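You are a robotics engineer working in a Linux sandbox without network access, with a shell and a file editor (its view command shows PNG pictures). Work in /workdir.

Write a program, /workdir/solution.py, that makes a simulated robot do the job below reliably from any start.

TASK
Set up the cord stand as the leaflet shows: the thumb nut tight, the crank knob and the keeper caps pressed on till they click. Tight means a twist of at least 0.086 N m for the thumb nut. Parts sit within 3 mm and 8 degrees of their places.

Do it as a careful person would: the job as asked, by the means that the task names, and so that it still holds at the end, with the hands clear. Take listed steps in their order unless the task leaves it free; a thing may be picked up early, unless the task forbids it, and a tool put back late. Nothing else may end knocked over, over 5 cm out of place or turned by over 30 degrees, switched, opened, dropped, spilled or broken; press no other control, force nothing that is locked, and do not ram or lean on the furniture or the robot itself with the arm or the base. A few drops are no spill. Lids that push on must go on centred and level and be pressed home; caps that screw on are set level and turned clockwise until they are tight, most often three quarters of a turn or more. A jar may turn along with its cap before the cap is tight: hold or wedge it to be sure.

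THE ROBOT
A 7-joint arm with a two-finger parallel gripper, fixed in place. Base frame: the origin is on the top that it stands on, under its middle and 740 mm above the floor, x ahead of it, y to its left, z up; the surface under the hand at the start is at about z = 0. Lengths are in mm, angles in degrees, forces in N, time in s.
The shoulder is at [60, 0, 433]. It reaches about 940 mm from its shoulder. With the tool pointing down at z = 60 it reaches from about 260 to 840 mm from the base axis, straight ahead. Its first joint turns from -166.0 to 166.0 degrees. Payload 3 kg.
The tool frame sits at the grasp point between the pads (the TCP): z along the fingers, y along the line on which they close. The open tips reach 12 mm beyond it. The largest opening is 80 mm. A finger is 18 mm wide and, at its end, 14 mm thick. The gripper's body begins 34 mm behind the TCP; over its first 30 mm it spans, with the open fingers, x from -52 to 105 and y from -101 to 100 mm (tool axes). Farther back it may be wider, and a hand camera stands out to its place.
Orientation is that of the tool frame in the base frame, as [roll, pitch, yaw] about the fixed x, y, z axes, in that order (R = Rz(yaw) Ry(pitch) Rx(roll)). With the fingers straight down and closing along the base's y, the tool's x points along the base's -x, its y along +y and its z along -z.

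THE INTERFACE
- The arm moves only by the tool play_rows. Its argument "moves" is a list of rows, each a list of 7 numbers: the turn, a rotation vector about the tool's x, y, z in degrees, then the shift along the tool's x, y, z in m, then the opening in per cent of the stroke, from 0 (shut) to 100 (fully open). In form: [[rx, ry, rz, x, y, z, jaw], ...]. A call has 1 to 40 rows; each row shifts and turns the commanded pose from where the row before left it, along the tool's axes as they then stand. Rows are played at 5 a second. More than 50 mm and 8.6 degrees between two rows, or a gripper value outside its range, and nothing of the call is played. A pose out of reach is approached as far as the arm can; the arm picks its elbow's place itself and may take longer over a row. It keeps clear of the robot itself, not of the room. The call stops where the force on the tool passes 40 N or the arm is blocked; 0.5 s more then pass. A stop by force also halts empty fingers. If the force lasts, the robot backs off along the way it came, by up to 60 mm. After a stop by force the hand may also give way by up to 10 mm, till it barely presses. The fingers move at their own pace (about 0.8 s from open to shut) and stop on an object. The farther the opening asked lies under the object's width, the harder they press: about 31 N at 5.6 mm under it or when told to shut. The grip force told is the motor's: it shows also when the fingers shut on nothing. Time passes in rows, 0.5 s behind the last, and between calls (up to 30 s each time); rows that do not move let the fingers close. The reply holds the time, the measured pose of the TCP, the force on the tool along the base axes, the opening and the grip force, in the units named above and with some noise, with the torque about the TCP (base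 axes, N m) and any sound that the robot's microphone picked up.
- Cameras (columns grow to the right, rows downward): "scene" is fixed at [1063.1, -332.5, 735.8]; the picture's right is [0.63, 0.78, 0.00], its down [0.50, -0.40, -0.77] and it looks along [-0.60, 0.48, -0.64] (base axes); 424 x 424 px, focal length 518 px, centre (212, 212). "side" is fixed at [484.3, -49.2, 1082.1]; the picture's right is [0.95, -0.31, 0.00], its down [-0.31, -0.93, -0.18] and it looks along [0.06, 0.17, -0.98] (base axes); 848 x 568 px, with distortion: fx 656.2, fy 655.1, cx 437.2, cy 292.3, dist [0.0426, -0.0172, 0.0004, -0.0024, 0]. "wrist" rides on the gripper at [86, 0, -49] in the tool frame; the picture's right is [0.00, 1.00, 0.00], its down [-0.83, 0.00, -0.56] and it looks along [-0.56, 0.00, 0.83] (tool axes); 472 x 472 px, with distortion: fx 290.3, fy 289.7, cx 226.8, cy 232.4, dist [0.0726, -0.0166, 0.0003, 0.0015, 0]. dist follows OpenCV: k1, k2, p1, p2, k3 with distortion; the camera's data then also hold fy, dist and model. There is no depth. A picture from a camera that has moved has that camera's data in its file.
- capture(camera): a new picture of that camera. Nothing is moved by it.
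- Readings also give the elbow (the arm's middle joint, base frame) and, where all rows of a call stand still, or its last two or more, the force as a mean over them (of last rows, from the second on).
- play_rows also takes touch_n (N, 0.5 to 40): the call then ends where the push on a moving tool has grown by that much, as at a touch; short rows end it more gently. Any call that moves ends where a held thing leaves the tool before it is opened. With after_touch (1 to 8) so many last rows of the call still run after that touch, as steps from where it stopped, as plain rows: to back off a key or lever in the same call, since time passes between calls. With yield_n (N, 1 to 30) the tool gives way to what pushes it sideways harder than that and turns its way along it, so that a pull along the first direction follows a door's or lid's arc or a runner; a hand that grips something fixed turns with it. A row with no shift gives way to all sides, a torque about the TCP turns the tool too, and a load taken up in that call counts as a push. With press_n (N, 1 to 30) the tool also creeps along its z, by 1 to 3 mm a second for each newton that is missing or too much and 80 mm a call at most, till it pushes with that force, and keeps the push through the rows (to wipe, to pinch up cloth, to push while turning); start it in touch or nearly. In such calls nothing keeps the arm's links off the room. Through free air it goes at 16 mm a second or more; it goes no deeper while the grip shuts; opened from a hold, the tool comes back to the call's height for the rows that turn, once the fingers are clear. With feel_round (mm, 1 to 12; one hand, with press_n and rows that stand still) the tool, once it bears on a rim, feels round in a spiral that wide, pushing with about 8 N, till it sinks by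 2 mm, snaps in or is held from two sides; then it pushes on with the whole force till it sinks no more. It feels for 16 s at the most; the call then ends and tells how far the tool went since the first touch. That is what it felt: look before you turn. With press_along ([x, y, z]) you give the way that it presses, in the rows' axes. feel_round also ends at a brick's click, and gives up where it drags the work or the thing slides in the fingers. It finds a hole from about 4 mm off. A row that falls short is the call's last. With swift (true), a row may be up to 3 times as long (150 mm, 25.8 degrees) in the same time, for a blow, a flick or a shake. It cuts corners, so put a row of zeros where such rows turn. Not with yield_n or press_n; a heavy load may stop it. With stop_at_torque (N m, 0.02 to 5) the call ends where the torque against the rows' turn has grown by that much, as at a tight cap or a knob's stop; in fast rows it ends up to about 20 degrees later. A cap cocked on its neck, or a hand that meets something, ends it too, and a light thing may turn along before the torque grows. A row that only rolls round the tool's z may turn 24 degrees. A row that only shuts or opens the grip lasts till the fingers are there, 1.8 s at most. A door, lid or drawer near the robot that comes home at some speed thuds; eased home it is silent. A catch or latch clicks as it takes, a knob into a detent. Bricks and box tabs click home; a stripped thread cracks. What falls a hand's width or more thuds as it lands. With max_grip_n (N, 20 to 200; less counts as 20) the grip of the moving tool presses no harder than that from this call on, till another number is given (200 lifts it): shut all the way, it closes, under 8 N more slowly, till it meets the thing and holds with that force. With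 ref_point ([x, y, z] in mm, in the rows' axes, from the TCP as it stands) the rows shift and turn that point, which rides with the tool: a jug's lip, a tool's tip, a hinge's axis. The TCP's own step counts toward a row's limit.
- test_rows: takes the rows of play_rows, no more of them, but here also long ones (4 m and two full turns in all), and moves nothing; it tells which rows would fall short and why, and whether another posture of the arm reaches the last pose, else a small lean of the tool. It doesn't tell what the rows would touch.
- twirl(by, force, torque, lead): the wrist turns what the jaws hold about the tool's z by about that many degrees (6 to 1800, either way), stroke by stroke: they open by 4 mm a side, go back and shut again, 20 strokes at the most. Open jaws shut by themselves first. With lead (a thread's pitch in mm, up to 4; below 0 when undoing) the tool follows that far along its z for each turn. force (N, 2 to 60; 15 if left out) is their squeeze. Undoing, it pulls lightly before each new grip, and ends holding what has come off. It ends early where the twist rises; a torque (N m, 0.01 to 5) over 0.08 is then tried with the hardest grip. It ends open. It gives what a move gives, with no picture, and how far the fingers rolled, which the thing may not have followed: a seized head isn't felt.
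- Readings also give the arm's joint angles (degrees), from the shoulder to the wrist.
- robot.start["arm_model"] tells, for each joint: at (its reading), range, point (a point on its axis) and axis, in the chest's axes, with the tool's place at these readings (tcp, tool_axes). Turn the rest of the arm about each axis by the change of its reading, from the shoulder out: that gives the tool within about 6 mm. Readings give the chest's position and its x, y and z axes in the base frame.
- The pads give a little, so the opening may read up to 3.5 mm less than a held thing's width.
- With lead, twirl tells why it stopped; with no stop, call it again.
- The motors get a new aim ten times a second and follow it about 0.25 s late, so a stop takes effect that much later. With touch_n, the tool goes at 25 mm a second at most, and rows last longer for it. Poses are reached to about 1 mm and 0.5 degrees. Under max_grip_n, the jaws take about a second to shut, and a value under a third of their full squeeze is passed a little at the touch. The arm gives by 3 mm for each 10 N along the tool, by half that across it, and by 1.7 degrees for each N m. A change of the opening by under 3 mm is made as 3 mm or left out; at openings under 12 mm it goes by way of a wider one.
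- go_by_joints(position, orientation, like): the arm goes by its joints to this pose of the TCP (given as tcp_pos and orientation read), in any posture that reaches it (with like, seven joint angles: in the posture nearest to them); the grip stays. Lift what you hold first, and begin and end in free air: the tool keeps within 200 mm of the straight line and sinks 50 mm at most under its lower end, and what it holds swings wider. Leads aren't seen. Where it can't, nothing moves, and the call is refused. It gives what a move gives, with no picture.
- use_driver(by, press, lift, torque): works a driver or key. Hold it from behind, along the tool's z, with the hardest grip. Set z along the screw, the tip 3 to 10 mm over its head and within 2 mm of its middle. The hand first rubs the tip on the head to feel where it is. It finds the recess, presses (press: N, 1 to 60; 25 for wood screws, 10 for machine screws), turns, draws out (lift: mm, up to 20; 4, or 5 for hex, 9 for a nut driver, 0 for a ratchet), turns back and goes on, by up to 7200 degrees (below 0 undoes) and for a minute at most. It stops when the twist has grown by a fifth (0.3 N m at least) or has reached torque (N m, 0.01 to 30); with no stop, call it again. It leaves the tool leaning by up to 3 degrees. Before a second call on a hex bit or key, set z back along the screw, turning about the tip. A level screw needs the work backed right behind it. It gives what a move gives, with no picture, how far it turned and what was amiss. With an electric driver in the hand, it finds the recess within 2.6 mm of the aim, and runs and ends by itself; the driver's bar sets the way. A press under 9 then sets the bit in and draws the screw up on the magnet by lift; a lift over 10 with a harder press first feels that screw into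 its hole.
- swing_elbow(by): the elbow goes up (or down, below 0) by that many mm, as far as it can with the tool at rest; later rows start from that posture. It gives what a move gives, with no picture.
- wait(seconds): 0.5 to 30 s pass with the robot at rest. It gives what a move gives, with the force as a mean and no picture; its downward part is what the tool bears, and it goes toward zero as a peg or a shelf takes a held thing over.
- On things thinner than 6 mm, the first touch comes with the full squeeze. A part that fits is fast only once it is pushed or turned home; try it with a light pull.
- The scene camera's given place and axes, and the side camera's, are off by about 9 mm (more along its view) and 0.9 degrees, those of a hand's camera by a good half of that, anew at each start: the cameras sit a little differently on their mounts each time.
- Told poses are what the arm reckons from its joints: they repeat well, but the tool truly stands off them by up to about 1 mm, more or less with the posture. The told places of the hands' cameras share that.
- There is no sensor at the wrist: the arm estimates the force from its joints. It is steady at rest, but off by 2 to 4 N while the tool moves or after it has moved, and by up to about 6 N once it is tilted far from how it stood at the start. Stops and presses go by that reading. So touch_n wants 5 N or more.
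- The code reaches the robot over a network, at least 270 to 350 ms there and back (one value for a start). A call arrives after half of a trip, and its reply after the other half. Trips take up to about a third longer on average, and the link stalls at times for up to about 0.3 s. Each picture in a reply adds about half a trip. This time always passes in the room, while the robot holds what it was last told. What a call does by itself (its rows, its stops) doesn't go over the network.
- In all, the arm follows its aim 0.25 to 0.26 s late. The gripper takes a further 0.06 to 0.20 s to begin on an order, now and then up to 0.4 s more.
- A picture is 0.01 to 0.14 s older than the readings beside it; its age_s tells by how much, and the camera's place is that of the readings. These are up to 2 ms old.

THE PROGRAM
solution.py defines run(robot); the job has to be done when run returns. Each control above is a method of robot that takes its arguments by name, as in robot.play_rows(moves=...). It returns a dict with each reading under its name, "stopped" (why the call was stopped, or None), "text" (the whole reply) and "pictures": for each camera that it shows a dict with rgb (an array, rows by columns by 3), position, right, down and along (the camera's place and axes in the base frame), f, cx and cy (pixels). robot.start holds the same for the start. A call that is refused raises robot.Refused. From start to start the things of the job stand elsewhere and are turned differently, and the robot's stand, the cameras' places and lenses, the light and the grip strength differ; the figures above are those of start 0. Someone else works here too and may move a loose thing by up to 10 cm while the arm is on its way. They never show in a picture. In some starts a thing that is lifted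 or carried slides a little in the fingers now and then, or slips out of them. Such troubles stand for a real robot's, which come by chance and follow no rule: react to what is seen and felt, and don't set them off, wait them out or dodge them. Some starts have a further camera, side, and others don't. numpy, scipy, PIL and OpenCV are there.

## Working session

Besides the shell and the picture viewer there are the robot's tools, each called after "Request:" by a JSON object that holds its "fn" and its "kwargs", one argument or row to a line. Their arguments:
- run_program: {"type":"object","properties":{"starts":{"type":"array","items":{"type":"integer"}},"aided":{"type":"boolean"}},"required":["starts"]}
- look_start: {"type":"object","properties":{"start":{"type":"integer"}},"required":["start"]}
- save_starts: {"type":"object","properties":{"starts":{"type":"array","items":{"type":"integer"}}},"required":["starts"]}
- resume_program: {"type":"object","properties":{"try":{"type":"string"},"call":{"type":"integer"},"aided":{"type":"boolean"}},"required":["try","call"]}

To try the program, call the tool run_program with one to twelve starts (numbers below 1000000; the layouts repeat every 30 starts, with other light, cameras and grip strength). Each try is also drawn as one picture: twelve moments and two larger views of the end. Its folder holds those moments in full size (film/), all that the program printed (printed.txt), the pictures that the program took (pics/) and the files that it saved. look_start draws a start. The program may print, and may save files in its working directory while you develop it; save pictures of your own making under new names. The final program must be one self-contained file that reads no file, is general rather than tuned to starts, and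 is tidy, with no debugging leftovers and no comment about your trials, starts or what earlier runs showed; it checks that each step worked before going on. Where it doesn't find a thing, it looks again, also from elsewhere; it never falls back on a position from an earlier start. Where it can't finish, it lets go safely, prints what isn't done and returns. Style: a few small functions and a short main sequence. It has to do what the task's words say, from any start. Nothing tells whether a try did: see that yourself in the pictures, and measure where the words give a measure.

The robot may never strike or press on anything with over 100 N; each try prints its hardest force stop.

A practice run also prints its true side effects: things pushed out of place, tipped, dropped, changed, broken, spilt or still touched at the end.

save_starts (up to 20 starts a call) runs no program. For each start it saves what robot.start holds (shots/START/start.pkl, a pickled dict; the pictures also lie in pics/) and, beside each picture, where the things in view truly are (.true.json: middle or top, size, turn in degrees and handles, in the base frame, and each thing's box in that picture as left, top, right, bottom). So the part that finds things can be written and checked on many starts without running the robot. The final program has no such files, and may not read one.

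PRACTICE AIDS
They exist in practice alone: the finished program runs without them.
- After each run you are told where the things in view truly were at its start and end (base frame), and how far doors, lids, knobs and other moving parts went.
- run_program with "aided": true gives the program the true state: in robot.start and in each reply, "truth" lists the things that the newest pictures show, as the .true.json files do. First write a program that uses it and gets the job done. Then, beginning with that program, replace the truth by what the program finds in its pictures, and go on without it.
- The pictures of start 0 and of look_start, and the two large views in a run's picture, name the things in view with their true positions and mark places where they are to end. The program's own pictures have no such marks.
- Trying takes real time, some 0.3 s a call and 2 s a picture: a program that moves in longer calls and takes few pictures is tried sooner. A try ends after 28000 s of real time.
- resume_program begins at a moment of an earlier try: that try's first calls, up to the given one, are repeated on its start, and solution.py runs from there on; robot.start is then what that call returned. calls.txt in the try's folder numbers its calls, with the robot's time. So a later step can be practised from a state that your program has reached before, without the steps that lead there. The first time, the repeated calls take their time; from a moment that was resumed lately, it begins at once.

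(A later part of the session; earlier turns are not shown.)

```bash
cd /workdir/dev; cat vis.py
```

```text
from arm import *

# ---------------------------------------------------------------- the parts

# A round part. bevel: at its closed end, 0 if it has none; slab: how much of it, from the top, has its
# colour; looks: its usual width in a picture; gap: its width between the fingers; grip: the grasp point,
# above its middle. The guide eye is described by its ring, the wheel by its disc.
Kind = namedtuple('Kind', 'name colour radius height bore bevel slab looks gap grip')
EYE = Kind('guide eye', 'pink', 9, 8, 4.5, 0, 8, 16, 8, 6)
DISC = Kind('tension disc', 'steel', 15, 6, 3.5, 0, 1, 30, 30, 11)
SPRING = Kind('spring', 'steel', 6, 16, 0, 0, 16, 14.5, 12, 5.5)
NUT = Kind('thumb nut', 'yellow', 12.5, 13, 3, 0, 13, 25, 25, 7)
ROLLER = Kind('pinch roller', 'grey', 12, 14, 3.5, 0, 14, 26.5, 24, 6.5)
WHEEL = Kind('measuring wheel', 'yellow', 40, 12, 0, 0, 12, 80, 24, 19.5)
KNOB = Kind('crank knob', 'red', 8, 26, 3.5, 2, 26, 22, 16, 7)
SPOOL = Kind('cord spool', 'blue', 25.5, 55, 4.5, 0, 3, 48, 51, 24)
CAP = Kind('keeper cap', 'black', 10, 16, 4.5, 2, 16, 21.5, 20, 5.5)
SHADES = {CAP: -0.9, ROLLER: -0.15, SPRING: -0.1, DISC: 0.2}   # tell the colourless parts apart
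CRANK_RADIUS, CRANK_HEIGHT = 28, 12
STEM = 38   # from the middle of a guide eye's ring to its foot
FAN = np.array([heading(a)[:2] for a in range(0, 360, 12)])


def floor_at(p, margin=0):
    x, y = abs(p[..., 0]) - margin, abs(p[..., 1]) - margin
    return np.maximum(*[top * ((x < hx) & (y < hy)) for hx, hy, top in (BOARD, PLATE)])


def support(kind, p):
    """The height at which such a part usually rests there: a disc on its rails, an eye's ring on its stem."""
    if kind is DISC and any(np.hypot(p[0] - rails.x, p[1] - rails.y) < 15 for rails in DISC_RAILS):
        return 16
    return floor_at(p) + (STEM - EYE.radius) * (kind is EYE)


def half_height(kind, tilt):
    return kind.radius * abs(np.sin(np.radians(tilt))) + kind.height / 2 * abs(np.cos(np.radians(tilt)))


class Part(namedtuple('Part', 'kind centre axis')):
    """A round part; its axis points from the open end to the closed one."""

    def rims(self, view):
        """Points round what has the part's colour; of a spool, that is the flange toward the view."""
        k = self.kind
        side = -1 if k is SPOOL and (view.p - self.centre) @ self.axis < 0 else 1
        profile = [(k.radius, k.slab), (k.radius, k.bevel), (k.radius - k.bevel, 0)]
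        ring = circle(0, self.axis, 1, 32)[:, :3]
        return np.vstack([self.end(side) - side * depth * self.axis + radius * ring for radius, depth in profile])

    def end(self, side):
        return self.centre + side * self.axis * self.kind.height / 2

    def edges(self, view):
        """Edge samples on the part's outline, and on the rim and bore of the end that faces the view."""
        points = self.rims(view)
        pixels = view.project(points)
        ring = cv2.convexHull(pixels.astype(np.float32), returnPoints=False)[:, 0]
        ring = np.r_[ring, ring[0]]
        length = np.r_[0, np.cumsum(np.linalg.norm(np.diff(pixels[ring], axis=0), axis=1))]
        spots = np.linspace(0, length[-1], 48, endpoint=False)
        a, b = (np.array([np.interp(spots + d, length, c, period=length[-1]) for c in points[ring].T]).T for d in (-0.3, 0.3))
        edges = [np.c_[(a + b) / 2, (b - a) / np.linalg.norm(b - a, axis=1)[:, None]]]
        facing = unit(view.p - self.centre) @ self.axis
        if abs(facing) > 0.45 and self.kind.bore and not (self.kind.bevel and facing > 0):
            end = self.end(np.sign(facing))
            edges += [circle(end, self.axis, self.kind.bore, 16), circle(end, self.axis, self.kind.radius, 24)]
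        return np.vstack(edges)

    def motions(self, n):
        """The first n ways to move: three shifts, a swing about the upright, a tip."""
        tip = unit(np.cross(self.axis, UP + [1e-3, 0, 0]))
        return np.r_[np.eye(6)[:3], np.c_[np.zeros((2, 3)), [np.cross(self.axis, tip), tip]]][:n]

    def moved(self, change):
        return self._replace(centre=self.centre + change[:3], axis=rotation(change[3:] / 10) @ self.axis)

    def cover(self, view):
        """The share of the part's outline that the view shows filled with its colour."""
        inside = np.zeros(view.log.shape[:2], np.uint8)
        cv2.fillConvexPoly(inside, cv2.convexHull(np.int32(view.project(self.rims(view)).round())), 1)
        return view.masks[self.kind.colour][inside > 0].sum() / max(inside.sum(), 1)

    def posts(self):
        """The room that the part takes up, however it is turned."""
        (x, y, z), k = self.centre, self.kind
        if k is WHEEL:
            return [Post(x, y, k.radius, z + 3), Post(x, y, k.gap / 2, z + 18)]
        return [Post(x, y, max(k.radius, k.height / 2) + 2, z + max(k.height / 2, 10))]

    @property
    def tilt(self):
        return np.degrees(np.arccos(np.clip(self.axis[2], -1, 1)))


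def settled(part):
    """The part moved onto what it rests on, if that is near."""
    around = circle(part.centre, UP, part.kind.radius / 2, 8)[:, :3]
    levels = np.r_[floor_at(around), [support(part.kind, p) for p in around]]
    sunk = min(levels + half_height(part.kind, part.tilt) - part.centre[2], key=abs)
    return part._replace(centre=part.centre + UP * sunk * (abs(sunk) < 5))


def resting(kind, point):
    """A part as it would usually rest at that point or below it."""
    return Part(kind, np.r_[point[:2], support(kind, point) + half_height(kind, 90 * (kind is EYE))], UP)


def reference_colour(views):
    """The colour half way between the board's and the table's: the pictures' white balance."""
    patches = grid(range(-280, 280, 4), range(-112, -84, 4), BOARD[2]), grid(range(-280, 280, 6), range(-300, -140, 6), 0)
    return np.mean([np.median(np.vstack([v.at(patch)[v.shows(v.project(patch))] for v in views]), 0) for patch in patches], 0)


def morph(mask, how, size):
    return cv2.morphologyEx(np.uint8(mask), how, cv2.getStructuringElement(cv2.MORPH_ELLIPSE, (size, size))) > 0


def colour_masks(view, balance):
    """The pixels of each colour. 'bare' are table, board and plate; 'shade' is the brightness against those."""
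    r, light, b = np.moveaxis(np.float32(view.log - balance), -1, 0)
    red, blue = r - light, b - light
    pale = blue + 0.36 * red
    bare = (abs(pale) < 0.11) & (abs(red) < 0.33)
    shade = light - cv2.blur(light * bare, (61, 61)) / (cv2.blur(np.float32(bare), (61, 61)) + 1e-3)
    grey, dull = (pale > 0.125) & (red < 0.19) & (blue < 0.45), (red < 0.4) & (blue < 0.45)
    masks = {'grey': morph(grey | dull & (shade < -0.8), cv2.MORPH_OPEN, 5),
             'black': morph(grey & (shade < 0.15) | dull & (shade < -0.62), cv2.MORPH_OPEN, 7),
             'steel': morph(grey, cv2.MORPH_CLOSE, 5),
             'yellow': (pale < -0.17) & (shade > -1) | (pale < -0.4),
             'red': (red > 0.55) & (pale > 0.1),
             'blue': morph(blue > 0.44, cv2.MORPH_OPEN, 9),
             'pink': (pale > 0.16) & (red > 0.12) & (red < 0.5)}
    masks = {name: morph(mask, cv2.MORPH_CLOSE, 3) for name, mask in masks.items()}
    return masks | {'bare': bare, 'green': bare & (red < -0.08), 'shade': shade}


def halves(blob):
    """The two ends of a blob that has a waist, as it has where two parts touch."""
    hull = cv2.convexHull(blob, returnPoints=False)[:, 0]
    bays = []
    for first, last in zip(np.sort(hull), np.r_[np.sort(hull)[1:], hull.min() + len(blob)]):
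        shore = blob[np.arange(first, last + 1) % len(blob)] - blob[first]
        depths = abs(shore @ unit([shore[-1, 1], -shore[-1, 0]]))
        bays.append((depths.max(), (first + depths.argmax()) % len(blob)))
    (depth, a), (_, b) = sorted(bays)[-2:]
    a, b = sorted((a, b))
    return [blob[a:b + 1], np.r_[blob[b:], blob[:a + 1]]] if depth > 1.5 + len(blob) / 200 else []


def blobs(view, mask):
    outlines = [c[:, 0] for c in cv2.findContours(np.uint8(mask), cv2.RETR_EXTERNAL, cv2.CHAIN_APPROX_NONE)[0] if len(c) > 11]
    return [b for whole in outlines for b in [whole, *halves(whole)] if len(b) > 11 and view.shows(b, 1).all()]


def oddness(view, blob, kind, point):
    """How much the blob's size differs from what a part of this kind shows at that point."""
    depth = (point - view.p) @ view.R[:, 2]
    area = (cv2.contourArea(cv2.convexHull(blob)) + len(blob) / 2) * depth / np.linalg.norm(point - view.p)
    return abs(np.log(2 * np.sqrt(area / np.pi) * depth / view.focal[0] / kind.looks))


def sightings(view):
    """Blobs that may be loose parts, as (doubt, part); the parts are taken to be upright."""
    masks = view.masks
    families = [(masks['grey'] | masks['steel'], SHADES), (masks['yellow'], [NUT, WHEEL])]
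    for mask, kinds in families + [(masks[kind.colour], [kind]) for kind in (EYE, KNOB, SPOOL)]:
        for blob in blobs(view, mask):
            middle, guesses = (blob.min(0) + blob.max(0)) / 2, []
            shade = np.median(sample(masks['shade'], middle + 0.6 * (blob - middle)))
            for kind in kinds:
                rise = kind.height - kind.slab / 2
                point = view.hit(middle, rise + support(kind, view.hit(middle, rise + 9)))
                doubt = 10 * oddness(view, blob, kind, point) + 3 * abs(shade - SHADES.get(kind, shade))
                guesses.append((doubt, Part(kind, point - (rise - kind.height / 2) * UP, UP)))
            doubt, part = min(guesses, key=lambda g: g[0])
            around = sample(np.float32(masks['bare']), middle + 1.7 * (blob - middle)).mean()
            distance = np.linalg.norm(part.centre - view.p)
            on_lettering = (abs(part.centre[:2] - [10, -62]) < [50, 12]).all()
            if distance < 450 and (doubt < 9 if part.kind is SPOOL else doubt < 4.5 and around > 0.4):
                yield doubt + distance / 100 - 2 * around + 10 * on_lettering, part


def blob_extents(view, kind, near):
    """How far the blob that is most like the part reaches in each direction of the picture, or None."""
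    leeway = max(25, kind.height) * view.focal[0] / np.linalg.norm(near - view.p)
    found = [(np.linalg.norm(b.mean(0) - view.project(near)) / leeway + 2 * oddness(view, b, kind, near), b)
             for b in blobs(view, view.masks[kind.colour])]
    cost, blob = min(found, key=lambda f: f[0], default=(9, None))
    return (blob @ FAN.T).max(0) + 0.4 if cost < 2.5 else None


def fit_blobs(views, extents, start, freedom, rest):
    """Fits the part's outline to the blobs, with its lowest point near the height rest."""
    def misses(x):
        part = start.moved(x[1:] @ freedom)
        lowest = part.centre[2] - half_height(part.kind, part.tilt)
        return np.concatenate([(v.project(part.rims(v)) @ FAN.T).max(0) + x[0] - e for v, e in zip(views, extents)]
                              + [[x[0], (lowest - rest) / 1.5], x[4:] / 100])
    fit = least_squares(misses, np.zeros(1 + len(freedom)), loss='soft_l1', f_scale=0.7, max_nfev=10)
    fit = least_squares(misses, fit.x, loss='arctan', f_scale=1.2, max_nfev=8)
    return fit.cost / len(views), start.moved(fit.x[1:] @ freedom)


def fit_edges(views, part, freedom):
    """Refines a part's pose on its edges; also gives the share of them that were found."""
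    for reach in 3, 2, 1.5:
        edges = [part.edges(v) for v in views]
        found = [snap(v, e, reach, any_edge) for v, e in zip(views, edges)]

        def misses(x):
            change = x @ freedom
            points = [(e[:, :3] - part.centre) @ rotation(change[3:] / 10).T + part.centre + change[:3] for e in edges]
            return np.concatenate([((v.project(p) - at) * normal).sum(1)[ok]
                                   for v, p, (at, normal, ok) in zip(views, points, found)] + [change / 4])
        fit = least_squares(misses, np.zeros(len(freedom)), loss='cauchy', f_scale=reach / 3, max_nfev=8)
        part = part.moved(fit.x @ freedom)
    return part, (abs(fit.fun[:-6]) < 0.8).sum() / sum(map(len, edges))


def openness(views, part, side):
    """Above 0 if the views show a dark bore in that end of the part, below 0 if they show it closed."""
    end, evidence = part.end(side), 0
    for view in views:
        facing = unit(view.p - end) @ part.axis * side
        bore, face = (np.median(view.at(circle(end, part.axis, r, 16)[:, :3]).mean(1))
                      for r in (0.5 * part.kind.bore, part.kind.radius - 2.5))
        evidence += max(facing - 0.15, 0) * (np.clip(face - bore, 0, 0.6) - 0.22)
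    return evidence


def ways_to_rest(kind, near):
    """Starting axes, each with the number of ways it may move and a cost for being unusual."""
    at_edge = np.ptp(floor_at(circle(near, UP, kind.radius + 9, 16))) > 0
    ways = [(UP, 3, 0)] + [(heading(a), 4, 1) for a in range(0, 180, 45)]
    ways += [(tilted(a, 30), 5, 2 if at_edge else 8) for a in range(0, 360, 90)]
    return ways + [(-axis, n, cost + 0.3) for axis, n, cost in ways if kind.bevel]


def hypotheses(views, kind, near):
    """The poses in which the views may show the part, as (cost, misfit of its outline, part), best first."""
    top = near + (kind.height - kind.slab) / 2 * UP
    seen = [(v, e) for v in views for e in [blob_extents(v, kind, top)] if e is not None]
    if len(seen) < 2:
        return []
    views, extents = zip(*seen)
    fits, found = [], []
    for axis, n, cost in ways_to_rest(kind, near):
        start = Part(kind, near, axis)
        rest = support(kind, near) if n < 5 else floor_at(near, -kind.radius)
        misfit, part = fit_blobs(views, extents, start, start.motions(n), rest)
        fits.append((cost + misfit, misfit, n, part))
    for cost, misfit, n, part in sorted(fits, key=lambda f: f[0]):
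        alike = [part.axis @ other.axis for _, _, other in found]
        if len(found) < 5 and all((a if kind.bevel else abs(a)) < 0.98 for a in alike):
            part, share = fit_edges(views, part, part.motions(n)) if kind is not SPRING else (part, 0.7)
            wrong_end = openness(views, part, 1) - openness(views, part, -1) if kind.bevel else 0
            found.append((cost - 0.5 * misfit - 20 * share + 12 * wrong_end, misfit, part))
    return sorted(found, key=lambda f: f[0])


def crank_angle(views, wheel):
    """The heading from the wheel's middle to its crank pin, which is grey where the wheel is yellow."""
    angles = np.arange(0, 360, 0.5)
    tips = wheel.end(1) + CRANK_HEIGHT * wheel.axis + CRANK_RADIUS * np.array([heading(a) for a in angles])
    greyness = [v.at(tips, cv2.GaussianBlur(v.log[..., 2] - v.log[..., 0], (0, 0), 2)) for v in views]
    greyness = np.array([g - np.percentile(g, 30) for g in greyness])
    return angles[np.argmax(greyness.min(0) + 0.2 * greyness.sum(0))]


def stem_direction(views, eye):
    """The way from a guide eye's ring along its stem, of which the upper face shows as steel."""
    if eye.centre[2] > floor_at(eye.centre) + STEM - 3 and abs(eye.axis[2]) < 0.05:
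        return -UP
    ways = np.array([tilted(yaw, tilt) for yaw in range(0, 360, 2) for tilt in range(30, 180, 2)])
    points = eye.centre + EYE.height / 2 * UP + np.arange(14, STEM, 4)[:, None, None] * ways
    steel = [v.at(points, cv2.GaussianBlur(np.float32(v.masks['steel']), (0, 0), 4)).sum(0) for v in views]
    return ways[np.argmax(sum(steel) + np.min(steel, 0))]
```

```bash
cd /workdir/dev; cat scene.py
```

```text
from vis import *

# ---------------------------------------------------------------- the work place

MAP_X, MAP_Y, MAP_STEP = 700, 500, 4


class Scene:
    """What is known of the table: the stand and all on it, the loose parts, other things in the way."""

    def __init__(self, robot):
        self.arm = Arm(robot)
        self.posts = [STUD, AXLE, ROLLER_PIN, *SPINDLES, *SOCKETS, *PEDESTALS, *EYE_HOLDERS, *DISC_RAILS]
        self.loose = [(-9, resting(kind, np.array(holder[:2])))
                      for kind, holders in ((EYE, EYE_HOLDERS), (DISC, DISC_RAILS)) for holder in holders]
        self.clutter = np.full((2 * MAP_Y // MAP_STEP, 2 * MAP_X // MAP_STEP), -99.0)
        self.balance = None
        self.mounted = []
        self.held = None   # the grasp of the part in the fingers
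        self.tried, self.refuted = [], []   # grasps that were tried; parts that were not where they seemed to be

    def room(self, points, target=None, least_radius=0):
        """The least distance of the points from all that stands on the table but the target and smaller loose parts."""
        parts = [part for doubt, part in self.loose if doubt < 10 and part.kind.radius > least_radius]
        posts = np.array(self.posts + [post for part in parts for post in part.posts()])
        if target:
            posts = posts[np.hypot(*(posts[:, :2] - target.centre[:2]).T) > target.kind.gap / 2 + 5]
        x, y, z = points[points[:, 2] < 125].T[:, :, None]
        gaps = np.maximum(np.hypot(x - posts[:, 0], y - posts[:, 1]) - posts[:, 2], z - posts[:, 3])
        return min(gaps.min(initial=99), (points[:, 2] - self.clutter_at(points)).min())

    def clutter_at(self, points):
        return sample(self.clutter, (points[:, :2] + [MAP_X, MAP_Y]) / MAP_STEP)

    def crowding(self, poses, opening, target):
        """What it costs that the hand comes near other things at these poses and on its way down to them.
        Small loose parts are seen with doubt, so they do not rule a pose out."""
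        hover, top = self.arm.way_up(poses[0])
        way = [Pose(hover.p + t * (top.p - hover.p), top.yaw, (1 - t) * hover.lean) for t in (0, 0.2, 0.5, 1)]
        cost = 0
        for pose in poses[::-1] + way:
            points = pose.p + hand_points(opening) @ pose.R.T
            room = self.room(points, target)
            if room < 1.5 and self.room(points, target, least_radius=20) < 1.5:
                return np.inf
            cost = max(cost, 3 * (12 - room) if room >= 1.5 else 300)
        return cost

    def go(self, options, target=None, short=lambda pose: pose):
        """Takes the hand short of the best option (cost, pose, opening) that it has room for and that the arm reaches."""
        options, tries = list(options), 0
        queue = sorted((option[0], 0, i) for i, option in enumerate(options))
        while queue and queue[0][0] < np.inf and tries < 30:
            cost, stage, i = heapq.heappop(queue)
            pose, opening = options[i][1:3]
            if stage == 0:
                heapq.heappush(queue, (cost + self.crowding([short(pose), pose], opening, target), 1, i))
            elif stage == 1:
                heapq.heappush(queue, (cost + self.arm.strain(pose), 2, i))
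            elif self.arm.travel(short(pose), pose, opening):
                return options[i]
            else:
                tries += 1
        raise Trouble('the hand has no room or does not reach there')

    def look(self):
        view = self.arm.look()
        if self.balance is not None:
            self.note(view)
        return view

    def look_at(self, target, height, turn, lean=0, part=None):
        """Looks at the target from about that side (against its bearing), or from the next best one."""
        def option(swing, tip):
            pose = viewpoint(target, self.arm.bearing(target) + turn + swing, tip, height)
            hidden = part and self.room(np.linspace(target, pose.p + pose.R @ CAMERA, 50), part) < part.kind.radius
            return abs(swing) / 4 + abs(tip - lean) / 3 + (30 if hidden else 0), pose, 80
        self.go(option(swing, tip) for swing in range(-180, 180, 20) for tip in range(-10, 51, 10))
        return self.look()

    def note(self, view):
        """Strikes out the sightings that the view belies and adds its own, keeping the surest of each part."""
        def belied(part):
            shown = view.shows(view.project(part.rims(view))).all() and np.linalg.norm(part.centre - view.p) < 300
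            return shown and part.cover(view) < 0.05 and self.room(np.linspace(part.centre, view.p, 120), part) > 10
        view.masks = colour_masks(view, self.balance)
        self.loose = [(doubt, part) for doubt, part in self.loose if doubt < -5 or not belied(part)]
        for doubt, part in sightings(view):
            if self.room(np.linspace(part.centre, view.p, 120), least_radius=99) > 3:
                same = [s for s in self.loose if s[1].kind is part.kind and self.near(s[1], part.centre)]
                doubt += 5 * sum(other.kind is part.kind and self.near(other, part.centre) for other in self.refuted)
                self.forget(part)
                self.loose.append(min(same + [(doubt, part)], key=lambda s: s[0]))

    def expect(self, kind, point):
        """Notes where to look first for such a part."""
        self.loose.append((-11, resting(kind, point)))

    @staticmethod
    def near(part, point):
        return np.hypot(*(part.centre - point)[:2]) < part.kind.radius + 10

    def forget(self, part):
        self.loose = [s for s in self.loose if s[1].kind is not part.kind or not self.near(s[1], part.centre)]

    def survey(self, turn=0):
        rows = [(100, (-300, -100, 100, 280)), (-60, (330, 110, -110, -330)), (-220, (-330, -110, 110, 330))]
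        return [self.look_at(np.array([x, y, 0.0]), 200, turn) for y, xs in rows for x in xs]

    def map_clutter(self, views):
        """Large areas without table are things 60 mm high; behind the board they rise like the leaflet."""
        floor = grid(range(-MAP_X, MAP_X, MAP_STEP), range(-MAP_Y, MAP_Y, MAP_STEP), 0)
        seen = [v.shows(v.project(floor)) & (np.linalg.norm(floor - v.p, axis=2) < 750) for v in views]
        green = sum(v.at(floor, np.float32(v.masks['green'])) * s for v, s in zip(views, seen)) / np.maximum(sum(seen), 1)
        things = morph(cv2.blur(np.maximum(green, floor_at(floor) > 0), (7, 7)) < 0.45, cv2.MORPH_OPEN, 23)
        behind = (floor[..., 1] > BOARD[1]) & (abs(floor[..., 0]) < BOARD[0])
        depth = MAP_STEP * np.cumsum(np.maximum.accumulate(things & behind), axis=0)
        self.clutter = np.where(things | (depth > 0), np.clip(depth * np.tan(np.radians(55)), 60, 270), -99.0)

    def find_stand(self):
        """Finds the stand in the scene picture, or else by looking round, and checks it from above."""
        arm = self.arm
        rough = find_board(View(arm.robot.start['pictures']['scene'], arm.calib))
        for x, y in [rough[1:3]] + [550 * heading(bearing)[:2] for bearing in (0, 35, -35, 70, -70)]:
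            view = self.look_at(np.array([x, y, 20.0]), 300, 0, lean=10)
            match, x, y, yaw = find_board(view)
            calib, share = fit_stand([view], np.r_[x, y, 0, yaw, np.zeros(6)], (12, 8))
            if match > 0.15 and share > 0.5 and abs(lettering([view])) > 0.03:
                calib[3] += 180 * (lettering([view]) < 0)
                arm.set_calib(calib)
                return view
        raise Trouble('the stand was not found')

    def explore(self):
        """Measures the stand and the camera's mount, and takes stock of the table."""
        views = [self.find_stand()]
        for turn, lean, height in (-80, 0, 170), (0, 20, 150), (90, 0, 150), (180, 0, 190):
            views.append(self.look_at(40 * UP, height, turn, lean))
        self.arm.set_calib(fit_stand(views, self.arm.calib, (20, 12, 8, 5, 3, 2))[0])
        views += self.survey()
        calib, share = fit_stand(views, self.arm.calib, (4, 2, 1.5))
        if share < 0.5:
            raise Trouble('the stand could not be measured')
        self.arm.set_calib(calib)
        self.balance = reference_colour(views)
        for view in views:
            view.masks = colour_masks(view, self.balance)
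        self.map_clutter(views)
        for view in views:
            self.note(view)

    def inspect(self, guess):
        """Looks at a part from three sides; gives its pose and the views, or None if it is not there."""
        kind = guess.kind
        again = 40 * sum(np.linalg.norm(other.centre - guess.centre) < 40 for other in self.refuted)
        views = [self.look_at(guess.centre, 110 + guess.centre[2], turn + again, part=guess) for turn in (-75, 45, 165)]
        self.forget(guess)
        for cost, misfit, part in hypotheses(views, kind, guess.centre)[:1]:
            in_place = any(other.kind is kind and np.linalg.norm(other.centre - part.centre) < 10 for other in self.mounted)
            if cost < 5 and misfit < 17 and not in_place:
                part = settled(part)
                self.forget(part)
                self.loose.append((-10, part))
                return part, views
        self.refuted.append(guess)

    def find(self, kind):
        """Goes through the places where such a part was seen; if it is at none, surveys the table anew."""
        for turn in None, 90, 180:
            if turn:
                self.survey(turn)
            for _ in range(6):
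                guesses = [s for s in self.loose if s[1].kind is kind]
                found = guesses and self.inspect(min(guesses, key=lambda s: s[0])[1])
                if found:
                    return found
        raise Trouble(f'no {kind.name} was found')
```

```bash
cd /workdir/dev; cat act.py
```

```text
from scene import *

# ---------------------------------------------------------------- grasps

# A way to take a part. opening: of the fingers on their way down; width: between them once shut; lay, height:
# the hand's lean and height for setting the part down; ready: it is held upright and can be mounted at once.
Grasp = namedtuple('Grasp', 'cost pose opening width lay height ready')


def foot(kind):
    return STEM if kind is EYE else kind.height / 2


def tip_height(lean):
    return 13 * np.cos(np.radians(lean)) + 9 * abs(np.sin(np.radians(lean)))


def fittings(part, aim, width):
    """The grasp aimed at, kept off the floor, and for tight places narrower and higher ones: (cost, pose, opening)."""
    highest = part.centre[2] + max(0.3 * min(part.kind.height, 26) * abs(part.axis[2]) - 2, part.kind.grip - 12)
    for opening, price in (width + 18, 0), (width + 9, 16):
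        points = aim.p + hand_points(opening) @ aim.R.T
        least = max((floor_at(points, 2) + 1 - points[:, 2]).max(), 0)
        for lift in 0, 4, 8:
            if aim.p[2] + least + lift - tip_height(aim.lean) < highest:
                yield price + least + 4 * lift, aim.raised(least + lift), opening


def side_grasps(part, yaws):
    """Grasps across the part's axis. What is not upright is turned on the way to the work spot."""
    kind = part.kind
    steady = np.degrees(np.arctan2(kind.radius, kind.height / 2)) / 3
    goals = (0, 0), (90, 50), (-90, 50), (180, 100 if kind.bevel else 0)
    for (yaw, cost), lean, (goal, price) in product(yaws, LEANS, goals):
        tilt = np.degrees(np.arctan2(part.axis @ heading(yaw), part.axis[2]))
        lay = np.clip(lean + wrap(goal - tilt), LEANS[0] - 5 * (kind.height > 50), LEANS[-1])
        off = abs(wrap(tilt + lay - lean - goal))
        new_up, rest = tilted(yaw, lean - lay), half_height(kind, tilt + lay - lean)
        offset = kind.grip * part.axis * np.sign(part.axis @ tilted(yaw, lean) + 1e-6)
        shortfall = max(tip_height(lay) - rest - offset @ new_up, 0)
        if off <= steady and shortfall < 11.5:
            ready = lean == 0 and price == 0 and abs(wrap(tilt - goal)) < 1
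            cost += price + shortfall + 10 * off / steady + (abs(lean) + abs(lay)) / 10 + (0 if ready else 30)
            aim = Pose(part.centre + offset + shortfall * new_up, yaw, lean)
            for extra, pose, opening in fittings(part, aim, kind.gap):
                yield Grasp(cost + extra, pose, opening, kind.gap, lay, rest + (pose.p - part.centre) @ new_up, ready)


def end_grasps(part):
    """Grasps at the two ends of a lying part, to bring it to the work spot as it lies."""
    for side, skew, lean, shift in product((90, -90), (0, -15, 15), LEANS, (0, -6, 6)):
        yaw, cost = azimuth(part.axis) + side + skew, 90 + abs(shift) + abs(skew) + abs(lean) / 5
        for extra, pose, opening in fittings(part, Pose(part.centre + shift * heading(yaw), yaw, lean), part.kind.height):
            height = part.kind.radius + pose.p[2] - part.centre[2]
            yield Grasp(cost + extra, pose, opening, part.kind.height, lean, height, False)


def eye_grasps(eye, stem):
    """A guide eye is handled as a rod, and taken by the faces of its ring or, if it lies flat, by the rim.
    To get it out of a tight place, the stem will do too."""
    rod = EYE._replace(height=2 * STEM, bevel=1)
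    if abs(eye.axis[2]) > 0.7:
        rod = rod._replace(gap=2 * EYE.radius, grip=2)
    along = azimuth(eye.axis) + 90 if stem[2] == -1 else azimuth(stem)
    yaws = [(along + side + skew, 4 * abs(skew)) for side in (0, 180) for skew in range(-30, 31, 15)]
    piece = Part(EYE._replace(radius=4), eye.centre + 26 * stem, heading(along + 90))
    return [*side_grasps(Part(rod, eye.centre, -stem), yaws), *end_grasps(piece)]


def grasps(arm, part, crank):
    """All ways to take a round part; the wheel is taken so that its crank can end at +x."""
    yaws = [(yaw, 0) for yaw in range(0, 360, 15)]
    if abs(part.tilt - 90) < 5:
        yaws = [(azimuth(part.axis) + side + skew, 2 * abs(skew)) for side in (0, 180) for skew in range(-30, 31, 15)]
        return [*side_grasps(part, yaws), *end_grasps(part)]
    if 1 < part.tilt < 179:
        yaws = [(azimuth(part.axis) + side + skew, abs(skew)) for side in (0, 180) for skew in range(-30, 31, 15)]
    elif part.kind is WHEEL:
        yaws = [(crank + aim, arm.strain(Pose(np.array([*AXLE[:2], 100]), aim)) + abs(wrap(2 * aim)) / 10)
                for aim in (-45, -20, 0, 20, 45, 135, 160, 180, 200, 225)]
    return side_grasps(part, yaws)


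# ---------------------------------------------------------------- taking and setting down

def close_on(scene, pose, grasp):
    """Moves the open fingers to the pose and shuts them; opens them again unless they find the part's width."""
    arm = scene.arm
    arm.grip(grasp.opening)
    if not (arm.move(pose.backed(15), step=5, touch_n=12) and arm.move(pose, step=2.5, touch_n=12)):
        raise Trouble('the fingers did not get down to the part')
    arm.grip(0)
    if not arm.holds(grasp.width):
        arm.grip(grasp.opening)
        raise Trouble('the fingers did not find the part')
    scene.held = grasp


def check_held(scene):
    if not scene.arm.holds(scene.held.width):
        raise Trouble('the part has slipped')


def take(scene, part, ways):
    """Checks from just above that the part is still there, then grips it and lifts it."""
    def repeats(pose):
        return sum(np.linalg.norm(pose.p - p) < 20 and abs(wrap(pose.yaw - yaw)) < 20 for p, yaw, _ in scene.tried)
    arm, ways = scene.arm, [way._replace(cost=way.cost + 30 * repeats(way.pose)) for way in ways]
    grasp = scene.go(ways, part, short=lambda pose: pose.backed(45))
    if part.cover(scene.look()) < 0.3:
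        scene.forget(part)
        raise Trouble('the part is no longer there')
    scene.tried.append(grasp.pose)
    close_on(scene, grasp.pose, grasp)
    scene.forget(part)
    arm.travel_height = TRAVEL_HEIGHT + foot(part.kind)
    arm.move(arm.way_up(grasp.pose)[0], step=8)
    check_held(scene)
    return grasp


def let_go(scene):
    """Opens the fingers a little and lifts them clear."""
    arm = scene.arm
    if arm.opening == 0:
        arm.grip(arm.gap + 13)
    scene.held, arm.travel_height = None, TRAVEL_HEIGHT
    arm.move(arm.way_up(arm.pose)[0], step=15)


def set_down(scene, kind):
    """Puts the held part on a free spot of the table where the hand can come at it from all sides."""
    arm, held, spots = scene.arm, scene.held, grid(range(-390, 451, 30), range(-260, 100, 30), 0)
    for _ in range(3):
        options = []
        for spot in spots[floor_at(spots, 70) == 0]:
            cramped = (scene.clutter_at(circle(spot, UP, 110, 24)) > 0).any()
            cost = 40 * cramped + (99 - scene.room(spot[None])) / 2 + max(abs(arm.distance(spot) - 480) - 80, 0) / 4
            cost += np.linalg.norm(spot - arm.pose.p) / 20
            for turn in -90, 60, 90, 120:
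                pose = Pose(spot + held.height * UP, arm.bearing(spot) + turn, held.lay)
                options.append((cost + abs(turn - 90) / 20, pose, held.width + 12))
        pose = scene.go(options, short=lambda pose: pose.backed(110))[1]
        scene.look()
        if scene.room(pose.p[None] * [1, 1, 0]) > kind.radius + 25:
            break
    if arm.move(pose.backed(25), step=5, touch_n=12):
        arm.move(pose.raised(-1), step=1.5, touch_n=6)
    scene.expect(kind, arm.pose.p if arm.gap > 3 else arm.shut_at)
    let_go(scene)


def fetch(scene, kind):
    """Ends with such a part upright in the fingers. Gives the height of the grasp over the part's foot,
    and the yaws of the hand at which the part is turned as the leaflet shows."""
    for _ in range(5):
        part, views = scene.find(kind)
        crank = crank_angle(views, part) if kind is WHEEL else 0
        ways = eye_grasps(part, stem_direction(views, part)) if kind is EYE else grasps(scene.arm, part, crank)
        grasp = take(scene, part, ways)
        if grasp.ready:
            aims = {EYE: (90, -90), WHEEL: [grasp.pose.yaw - crank]}.get(kind, range(0, 360, 15))
            return grasp.pose.p[2] - part.centre[2] + foot(kind), aims
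        set_down(scene, kind)
    raise Trouble('the part does not stay upright')


# ---------------------------------------------------------------- mounting

# A part, the post it goes on, the height of its foot there, and the push that it needs.
Step = namedtuple('Step', 'kind post seat push', defaults=[0])
STEPS = [*[Step(EYE, socket, 23, 15) for socket in SOCKETS],
         Step(DISC, STUD, 49), Step(DISC, STUD, 55), Step(SPRING, STUD, 61), Step(NUT, STUD, 83),
         Step(ROLLER, ROLLER_PIN, 49), Step(WHEEL, AXLE, 49), Step(KNOB, None, 61, 22),
         *[Step(SPOOL, spindle, 23) for spindle in SPINDLES],
         *[Step(CAP, spindle, 80, 22) for spindle in SPINDLES], Step(CAP, AXLE, 73, 22)]
NUT_RUN, NUT_TORQUE = 6, 0.16


def lower(scene, step, hang, aims):
    """Lowers the held part onto its post. If it slips there, it may have dropped on, and is taken again."""
    arm, kind, post = scene.arm, step.kind, step.post
    seat, length = np.array([post.x, post.y, step.seat + hang]), post.top - step.seat
    options = [(abs(wrap(aim - arm.bearing(seat) - 45)) / 20, Pose(seat, aim), kind.gap + 12) for aim in aims]
    home = scene.go(options, Part(kind, seat, UP), short=lambda pose: pose.raised(length + 11))[1]
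    arm.sounds = ''
    if arm.holds(kind.gap) and arm.move(home.raised(length - 5), step=1.3, touch_n=8):
        arm.move(home, step=2, touch_n=8)
    if not arm.holds(kind.gap) and np.hypot(*(arm.shut_at - seat)[:2]) < 15:
        close_on(scene, home.raised(4 * bool(kind.bevel)), scene.held)
    check_held(scene)
    return home


def push_home(scene, step, home):
    """Feels for the hole if the part bears on the post's tip, and pushes it home: caps and knob till they click."""
    arm, kind, length = scene.arm, step.kind, step.post.top - step.seat
    if arm.pose.p[2] > home.p[2] + length - 4:
        arm.press(10, feel_round=5)
    if step.push or arm.pose.p[2] > home.p[2] + 3:
        arm.press(step.push or 8)
    if kind.bevel and 'snap' not in arm.sounds:
        arm.press(30)
    check_held(scene)
    if 'snap' not in arm.sounds if kind.bevel else arm.pose.p[2] > home.p[2] + min(7, length / 2):
        arm.move(home.raised(length + 11), step=5)
        raise Trouble('the part does not go on')


def tighten(arm):
    """Runs the nut down the stud until the twist has risen to the torque."""
    start = arm.measured().p[2]
    for _ in range(8):
        arm.reply = arm.robot.twirl(by=720, force=15, torque=NUT_TORQUE, lead=1.0)
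        arm.pose, arm.opening = arm.measured(), arm.gap
        if 'rose to the torque' in arm.reply['text'] and start - arm.pose.p[2] > NUT_RUN / 2:
            return
    raise Trouble('the nut does not get tight')


def check_seated(scene, step):
    kind, post = step.kind, step.post
    centre = np.array([post.x, post.y, step.seat + foot(kind) - NUT_RUN * (kind is NUT)])
    part = Part(kind, centre, heading(0) if kind is EYE else UP)
    views = [scene.look_at(centre, 150, turn, part=part) for turn in (-15, 105)]
    if max(part.cover(view) for view in views) < 0.3:
        raise Trouble('the part is not in its place')
    scene.mounted.append(part)
    scene.posts.append(Post(post.x, post.y, kind.radius, centre[2] + half_height(kind, part.tilt)))


def crank_pin(scene):
    wheel = Part(WHEEL, np.array([AXLE.x, AXLE.y, 55.0]), UP)
    views = [scene.look_at(wheel.centre, 150, turn, part=wheel) for turn in (-75, 45, 165)]
    return Post(*(wheel.centre + CRANK_RADIUS * heading(crank_angle(views, wheel)))[:2], 2.5, 61 + CRANK_HEIGHT)


def mount(scene, step):
    if step.kind is KNOB:
        step = step._replace(post=crank_pin(scene))
    home = lower(scene, step, *fetch(scene, step.kind))
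    push_home(scene, step, home)
    if step.kind is NUT:
        tighten(scene.arm)
    let_go(scene)
    check_seated(scene, step)


def empty_hand(scene, kind):
    """After a mishap: sets down what the fingers still hold, or notes where they lost it."""
    arm = scene.arm
    if arm.opening == 0 and arm.gap > 3:
        return set_down(scene, kind)
    if scene.held:
        scene.expect(kind, arm.shut_at)
    let_go(scene)


def persist(scene, step):
    """Does the step, and begins it anew after a mishap."""
    for _ in range(10):
        try:
            return mount(scene, step)
        except Trouble as trouble:
            print(f'{step.kind.name}: {trouble}')
            empty_hand(scene, step.kind)
    raise Trouble(f'the {step.kind.name} could not be mounted')


def withdraw(scene):
    """Lowers whatever is still held till it bears, lets go and lifts the hand clear."""
    arm = scene.arm
    if arm.opening == 0 and arm.gap > 3:
        arm.move(arm.pose.raised(15 - arm.pose.p[2]), step=3, touch_n=6)
    let_go(scene)


def run(robot):
    scene, steps = Scene(robot), list(STEPS)
    try:
        scene.explore()
        while steps:
            persist(scene, steps[0])
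            steps.pop(0)
        print('The cord stand is set up.')
    except Trouble as trouble:
        print(f'Stopped: {trouble}. Not done:', ', '.join(step.kind.name for step in steps))
    withdraw(scene)
```

```bash
cd /workdir/dev; cat mk.py debug.py; cat ev.sh lg.sh sm.sh; cat t_why.py; cat slips.py; ls ../runs | tail -30
```

```text
"""python3 mk.py dev|final : builds /workdir/solution.py"""
import re,sys
src=''
for n in 'base arm vis scene act'.split():
    s=open(f'/workdir/dev/{n}.py').read()
    src+=re.sub(r'^from (base|arm|vis|scene) import \*\n','\n',s)
src=re.sub(r'\n{4,}','\n\n\n',src)
if sys.argv[1]=='final': open('/workdir/solution.py','w').write(src)
else:
    open('/workdir/dev/whole.py','w').write(src)
    open('/workdir/solution.py','w').write("import sys\nsys.path.insert(0,'/workdir/dev')\nimport whole,debug\n_run=debug.install(whole)\ndef run(robot): _run(robot)\n")
# smoke test
import pickle,types,numpy as np,builtins,ast
M=types.ModuleType('m'); exec(src,M.__dict__)
names={n.id for n in ast.walk(ast.parse(src)) if isinstance(n,ast.Name) and isinstance(n.ctx,ast.Load)}
local={n.id for n in ast.walk(ast.parse(src)) if isinstance(n,ast.Name) and not isinstance(n.ctx,ast.Load)}|{n.arg for n in ast.walk(ast.parse(src)) if isinstance(n,ast.arg)}|{n.name for n in ast.walk(ast.parse(src)) if isinstance(n,(ast.FunctionDef,ast.ExceptHandler))}
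print('undefined:',names-local-set(M.__dict__)-set(dir(builtins)),'lines',src.count('\n'),'longest',max(map(len,src.split('\n'))))
sc=M.Scene(types.SimpleNamespace(start=pickle.load(open('/workdir/shots/0/start.pkl','rb'))))
sc.expect(M.CAP,np.array([1.,2,3]))
for k in M.DISC,M.SPRING,M.NUT,M.ROLLER,M.WHEEL,M.KNOB,M.SPOOL,M.CAP:
    for t in 0,20,90,180: list(M.grasps(sc.arm,M.Part(k,np.array([0,-200,M.half_height(k,t)]),M.tilted(30,t)),0))
print('eye',[min(((round(g.cost),g.pose.lean,round(g.lay),round(g.height),g.width) for g in M.eye_grasps(M.Part(M.EYE,np.array([0,-200.,z]),a),s)),default=None) for z,a,s in ((38,M.heading(0),-M.UP),(4,M.UP,M.heading(0)),(9,M.heading(0),M.tilted(90,98)))])
"""development only: wraps the solution's functions with logging"""
import functools,time,traceback,pickle,numpy as np
from spy import Spy,log
def install(M,mods=()):
    S={}
    def loc(p): a=S['scene'].arm; return (np.array(p)-a.calib[:3])@a.turn
    def truth(kind,near):
        T=[t for t in (S['spy'].truth or []) if t['name'].split()[-1]==kind.name.split()[-1]]
        if not T: return 'no truth'
        t=min(T,key=lambda t:np.linalg.norm(loc(t['centre'])-near))
        return f"truth d={loc(t['centre'])-near} tilt {t.get('tilt')} yaw {M.wrap(t.get('yaw',0)-S['scene'].arm.calib[3]):.0f}"
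    def fmt(x):
        if isinstance(x,M.Part): return f'{x.kind.name}@{x.centre} t{x.tilt:.0f} az{M.azimuth(x.axis):.0f}'
        if isinstance(x,M.Pose): return f'P({x.p} y{M.wrap(x.yaw):.0f} l{x.lean:.0f})'
        if isinstance(x,M.Grasp): return f'G(c{x.cost:.0f} {fmt(x.pose)} w{x.width}/{x.opening} lay{x.lay:.0f} h{x.height:.0f} {x.ready})'
        if isinstance(x,M.Step): return f'{x.kind.name} {x.seat}'
        if isinstance(x,M.Kind): return x.name
        if isinstance(x,(M.Scene,M.Arm)): return ''
        if isinstance(x,M.View): return 'V'
        if isinstance(x,(list,tuple,range)): return '['+' '.join(fmt(y) for y in list(x)[:6])+']'
        if isinstance(x,(float,np.floating)): return f'{x:.2f}'
        return str(x)
    def wrap(owner,name,after=None,pre=True):
        f=getattr(owner,name,None)
        if f is None: return
        @functools.wraps(f)
        def g(*a,**k):
            if pre: log(f'> {name}',*map(fmt,a),f'[call {S["spy"].n}]')
            try: r=f(*a,**k)
            except M.Trouble as e: log(f'! {name} TROUBLE',e); raise
            if after: after(r,*a,**k)
            return r
        for o in (owner,)+(tuple(mods) if owner is M else ()):
            if hasattr(o,name): setattr(o,name,g)
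    init=M.Scene.__init__
    def ini(self,robot): S['scene']=self; init(self,robot)
    M.Scene.__init__=ini
    def explored(r,sc):
        log('calib',np.round(sc.arm.calib,2).tolist()); log('loose',[f'{d:.1f} '+fmt(p) for d,p in sc.loose])
        import cv2; cv2.imwrite('clutter.png',np.uint8(np.clip(sc.clutter,0,255))[::-1])
    wrap(M.Scene,'explore',explored)
    def hyp(r,views,kind,near):
        log('  hyp',' | '.join(f'c{h[0]:.1f} m{h[1]:.1f} t{h[2].tilt:.0f}' for h in r[:3]),fmt(r[0][2])+' '+truth(kind,r[0][2].centre) if r else '')
        S.setdefault('hyp',[]).append((kind.name,near,[v.picture for v in views],S['spy'].truth))
    wrap(M,'hypotheses',hyp,False)
    wrap(M.Scene,'inspect'); wrap(M.Scene,'survey')
    wrap(M.Part,'cover',lambda r,p,v:log(f'  cover {r:.2f}',fmt(p),truth(p.kind,p.centre)),False)
    for n in 'mount set_down lower push_home tighten check_seated empty_hand'.split(): wrap(M,n)
    wrap(M,'take',None,False)
    wrap(M,'stem_direction',lambda r,v,e:S.__setitem__('stem',r) or log('  stem',np.round(r,2).tolist(),f'az{M.azimuth(r):.0f}',truth(e.kind,e.centre)),False)
    import json,os
    cfg=json.load(open('/workdir/dev/inject.json'))
    call=M.Arm.call
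    def icall(arm,control,**k):
        r=call(arm,control,**k)
        sc=S['scene']
        if cfg and sc.held and arm.opening==0 and arm.gap>3 and 'press_n' not in k and S.get('drops',0)<cfg['max']:
            rng=S.setdefault('rng',np.random.default_rng(int(abs(arm.robot.start['tcp_pos'][0])*10)+cfg['seed']))
            if arm.measured().p[2]>90 and rng.random()<cfg['p'].get(S['kind'].split()[-1],cfg['p']['*']) and S.setdefault('per',{}).get(S['kind'],0)<cfg['per']:
                S['drops']=S.get('drops',0)+1; S['per'][S['kind']]=S['per'].get(S['kind'],0)+1
                tip=[0,0] if arm.measured().p[2]<160 or rng.random()>cfg['tip'] else (7*M.unit(rng.normal(size=2))).tolist()
                row=lambda t,o:[t[0],t[1],0,0,0,0,min(o/0.8,100)]
                log('! DROP',S['kind'],fmt(arm.measured()),np.round(tip).tolist())
                arm.robot.play_rows(moves=[row(tip,0)]*3+[row([0,0],arm.gap+6)])
                arm.reply=arm.robot.play_rows(moves=[row([0,0],arm.gap+6)]*2+[row([-tip[0],-tip[1]],0)]*3+[row([0,0],0)]); arm.shut_at=arm.measured().p
        return r
    M.Arm.call=icall
    fetch=M.fetch
    def fe(scene,kind): S['kind']=kind.name; return fetch(scene,kind)
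    M.fetch=fe
    wrap(M.Scene,'go',lambda r,*a,**k: isinstance(r,M.Grasp) and log('> take',fmt(r),f'd{S["scene"].arm.distance(r.pose.p):.0f} rel{M.wrap(r.pose.yaw-S["scene"].arm.bearing(r.pose.p),-135):.0f} [call {S["spy"].n}]'),False)
    go=M.Scene.go
    def go2(sc,options,target=None,**k):
        options=list(options)
        try: return go(sc,options,target,**k)
        except M.Trouble:
            log('  nogo',len(options),'options',fmt(target),'near:',[f'{d:.0f} '+fmt(p) for d,p in sc.loose if target and np.hypot(*(p.centre-target.centre)[:2])<90])
            S.setdefault('nogo',[]).append(dict(loose=[(d,p.kind.name,p.centre,p.axis) for d,p in sc.loose],posts=[tuple(p) for p in sc.posts],target=target and (target.kind.name,target.centre,target.axis),stem=S.get('stem')))
            raise
    M.Scene.go=go2
    wrap(M.Arm,'travel',lambda r,arm,goal,last,o: r or log('  travel refused',fmt(last),f'd{arm.distance(last.p):.0f} rel{M.wrap(last.yaw-arm.bearing(last.p),-135):.0f}'),False)
    wrap(M,'crank_angle',lambda r,v,w:log('  crank',r,truth(w.kind,w.centre)),False)
    look=M.Arm.look
    def lk(self):
        v=look(self)
        K=S.setdefault('known',{})
        for t in S['spy'].truth or []:
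            n=t['name'].split()[-1]; c=np.array(t['centre'])
            if n in('spool','knob','cap','wheel','roller','spring','nut','eye','disc') and not any(np.linalg.norm(c-k)<2.5 for k in K.setdefault(n,[])):
                K[n].append(c); p=loc(c)
                if S['scene'].balance is not None and np.linalg.norm(p-self.measured().p)>32 and not(abs(p[0])<125 and abs(p[1])<60 and p[2]>40): log('  NEW',n,p,t.get('tilt'),f'[call {S["spy"].n}]')
        if self.opening==0 and S['spy'].truth:
            m=self.measured(); T=[t for t in S['spy'].truth if np.linalg.norm(loc(t['centre'])-m.p)<32]
            log('  inhand',[(t['name'],(loc(t['centre'])-m.p)@m.R,t.get('tilt')) for t in T],'tcp err',m.p-self.pose.p)
        return v
    M.Arm.look=lk
    if hasattr(M,'check_held') and S.get('extra',True):
        ch=M.check_held
        def chk(scene):
            arm=scene.arm
            S.setdefault('held',[]).append((S['kind'],S['spy'].n,arm.look().picture,arm.measured(),S['spy'].truth,arm.reply['finger_gap'])); return ch(scene)
        M.check_held=chk
    def run(robot):
        S['spy']=Spy(robot); t=time.process_time()
        try: M.run(S['spy'])
        except Exception: log(traceback.format_exc()); raise
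        finally:
            log('cpu',time.process_time()-t)
            if S.get('scene') is not None: pickle.dump(dict(calib=S['scene'].arm.calib,balance=S['scene'].balance,hyp=S.get('hyp'),nogo=S.get('nogo'),clutter=S['scene'].clutter,start={k:v for k,v in robot.start.items() if k!='pictures'},seat=S.get('seat'),held=[(a,b,c,tuple(d),e,f) for a,b,c,d,e,f in S.get('held',[])]),open('data.pkl','wb'))
    return run
#!/bin/bash
# events of a log
grep -E "^! (DROP|mount)|^> (take|set_down|survey)|  hyp|  stem|left the tool|refused|feel_round|TOUCH.*" $1/log.txt | sed -E 's/ J \[[^]]*\]//; s/ t[0-9]+ az-?[0-9]+ truth/ truth/; s/guide eye|tension disc|keeper cap|cord spool|thumb nut|pinch roller|crank knob|measuring wheel//; s/ +/ /g; s/.press_along.: \[[^]]*\]//' | cut -c1-${2:-150}
#!/bin/bash
# compact view of a run's log
grep -v -E "^   #.*(go_by_joints 0  t.*\] $|play_rows [0-9]+  t=[0-9]+ .*[0-9]\] $|'touch_n': 12.*[0-9]\] $)" $1/log.txt | sed -E 's/ J \[[^]]*\]//; s/ t[0-9]+ az-?[0-9]+ truth/ truth/' | cut -c1-${2:-250}
#!/bin/bash
# short summary of the logs of a run
for d in /workdir/runs/$1_start*; do echo "== $(basename $d) refused $(grep -c 'travel refused' $d/log.txt) takes $(grep -c '> take' $d/log.txt) $(grep '^cpu' $d/log.txt | cut -c1-8)"; grep -E "^! (mount|explore)|Error|thud|left the tool|stops so far: .*[0-9] N'\]|crack" $d/log.txt | grep -v "stops so far" | cut -c1-${2:-170} | uniq -c | head -${3:-8}; done
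import pickle,types,sys,numpy as np,cv2,collections
from act import *
import act
np.set_printoptions(precision=1,suppress=True)
K={k.name:k for k in vars(act).values() if isinstance(k,Kind)}
def scene(run,n=0):
    D=pickle.load(open(f'/workdir/runs/{run}/data.pkl','rb')); s=int(run.split('start')[1])%30
    sc=Scene(types.SimpleNamespace(start=D.get('start') or pickle.load(open(f'/workdir/shots/{s}/start.pkl','rb')))); sc.arm.set_calib(D['calib']); sc.loose=[]
    c=cv2.imread(f'/workdir/runs/{run}/clutter.png',0)[::-1].astype(float); sc.clutter=np.where(c>0,c,-99.)
    for s in STEPS[:n]:
        p=s.post or Post(108,20,2.5,73); z=s.seat+foot(s.kind)-6*(s.kind is NUT)
        sc.posts.append(Post(p.x,p.y,s.kind.radius,z+(9 if s.kind is EYE else s.kind.height/2)))
    return sc,D
def why(sc,part,ways,show=3):
    C=collections.Counter(); ok=[]
    for g in sorted(ways,key=lambda g:g.cost):
        c=sc.crowding([g.pose.backed(45),g.pose],g.opening,part); s=sc.arm.strain(g.pose)
        C[('crowd' if c==np.inf else '')+('strain' if s==np.inf else '') or 'ok']+=1
        if c+s<np.inf: ok.append((round(g.cost+c+s),round(g.cost),round(c),round(s),round(wrap(g.pose.yaw)),g.pose.lean,round(g.lay),g.width,g.opening))
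    print(part.kind.name,part.centre,f'd{sc.arm.distance(part.centre):.0f} b{sc.arm.bearing(part.centre):.0f}',dict(C),sorted(ok)[:show])
if __name__=='__main__':
    sc,D=scene('028_start7',4); p=Part(SPRING,np.array([312.3,-40.4,6]),heading(0)); why(sc,p,grasps(sc.arm,p,0))
    p=Part(SPRING,np.array([312.3,-40.4,6]),heading(90)); why(sc,p,grasps(sc.arm,p,0))
    sc,D=scene('028_start9',8); p=Part(KNOB,np.array([268.1,85,22]),UP); why(sc,p,grasps(sc.arm,p,0))
    sc,D=scene('028_start4',4); p=Part(SPRING,np.array([-47.6,93.1,15]),heading(-149)); why(sc,p,grasps(sc.arm,p,0))
    p=Part(SPRING,np.array([-47.6,93.1,15]),heading(-59)); why(sc,p,grasps(sc.arm,p,0))
def nogo(run,i=0):
    sc,D=scene(run); N=[n for n in D['nogo'] if n['target']]; n=N[i]
    sc.loose=[(d,Part(K[k],c,a)) for d,k,c,a in n['loose']]; sc.posts=[Post(*p) for p in n['posts']]
    p=Part(K[n['target'][0]],*n['target'][1:])
    print('tilt',round(p.tilt),'az',round(azimuth(p.axis)),[f'{d:.0f} {q.kind.name.split()[-1]}{q.centre}' for d,q in sc.loose if np.hypot(*(q.centre-p.centre)[:2])<100 and d<10])
    return sc,p,eye_grasps(p,n['stem']) if p.kind is EYE else list(grasps(sc.arm,p,0))
import re,glob,sys
for d in sorted(sum([glob.glob(f'/workdir/runs/{p}_*') for p in sys.argv[1:]],[])):
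    try: L=open(d+'/log.txt').read().split('\n')
    except Exception: continue
    kind='?'; t0=None; held=False; lifts=0; out=[]; inj=False; p0=None
    for l in L:
        if l.startswith('> mount'): kind=l.split()[-4]
        if l.startswith('! DROP'): inj=True
        m=re.search(r't=(\d+) \[([^]]*)\].*gap ([\d.]+) ([\d.]+)',l)
        if not m: continue
        t,gap,f=int(m[1]),float(m[3]),float(m[4]); p=[float(x) for x in m[2].split(',')]
        if not held and gap>3 and f>15: held=True; t0=t; p0=p; lifts+=1; inj=False
        elif held and (gap<3 or f<10):
            held=False
            if gap<3 and not inj: out.append(f'{kind}#{lifts}+{t-t0}s z{p[2]:.0f} {l.split()[1][:4]}')
    if lifts: print(d[-11:].strip('/'),lifts,'lifts',out or '')
024_start10
024_start2
024_start28
024_start7
024_start9
025_start2
025_start7
026_start7
027_start2
027_start4
027_start7
027_start9
028_start2
028_start4
028_start7
028_start9
029_start2
029_start4
029_start7
029_start9
030_start11
030_start12
030_start17
030_start23
030_start26
030_start7
031_start7
032_start7
033_start7
034_start23
```

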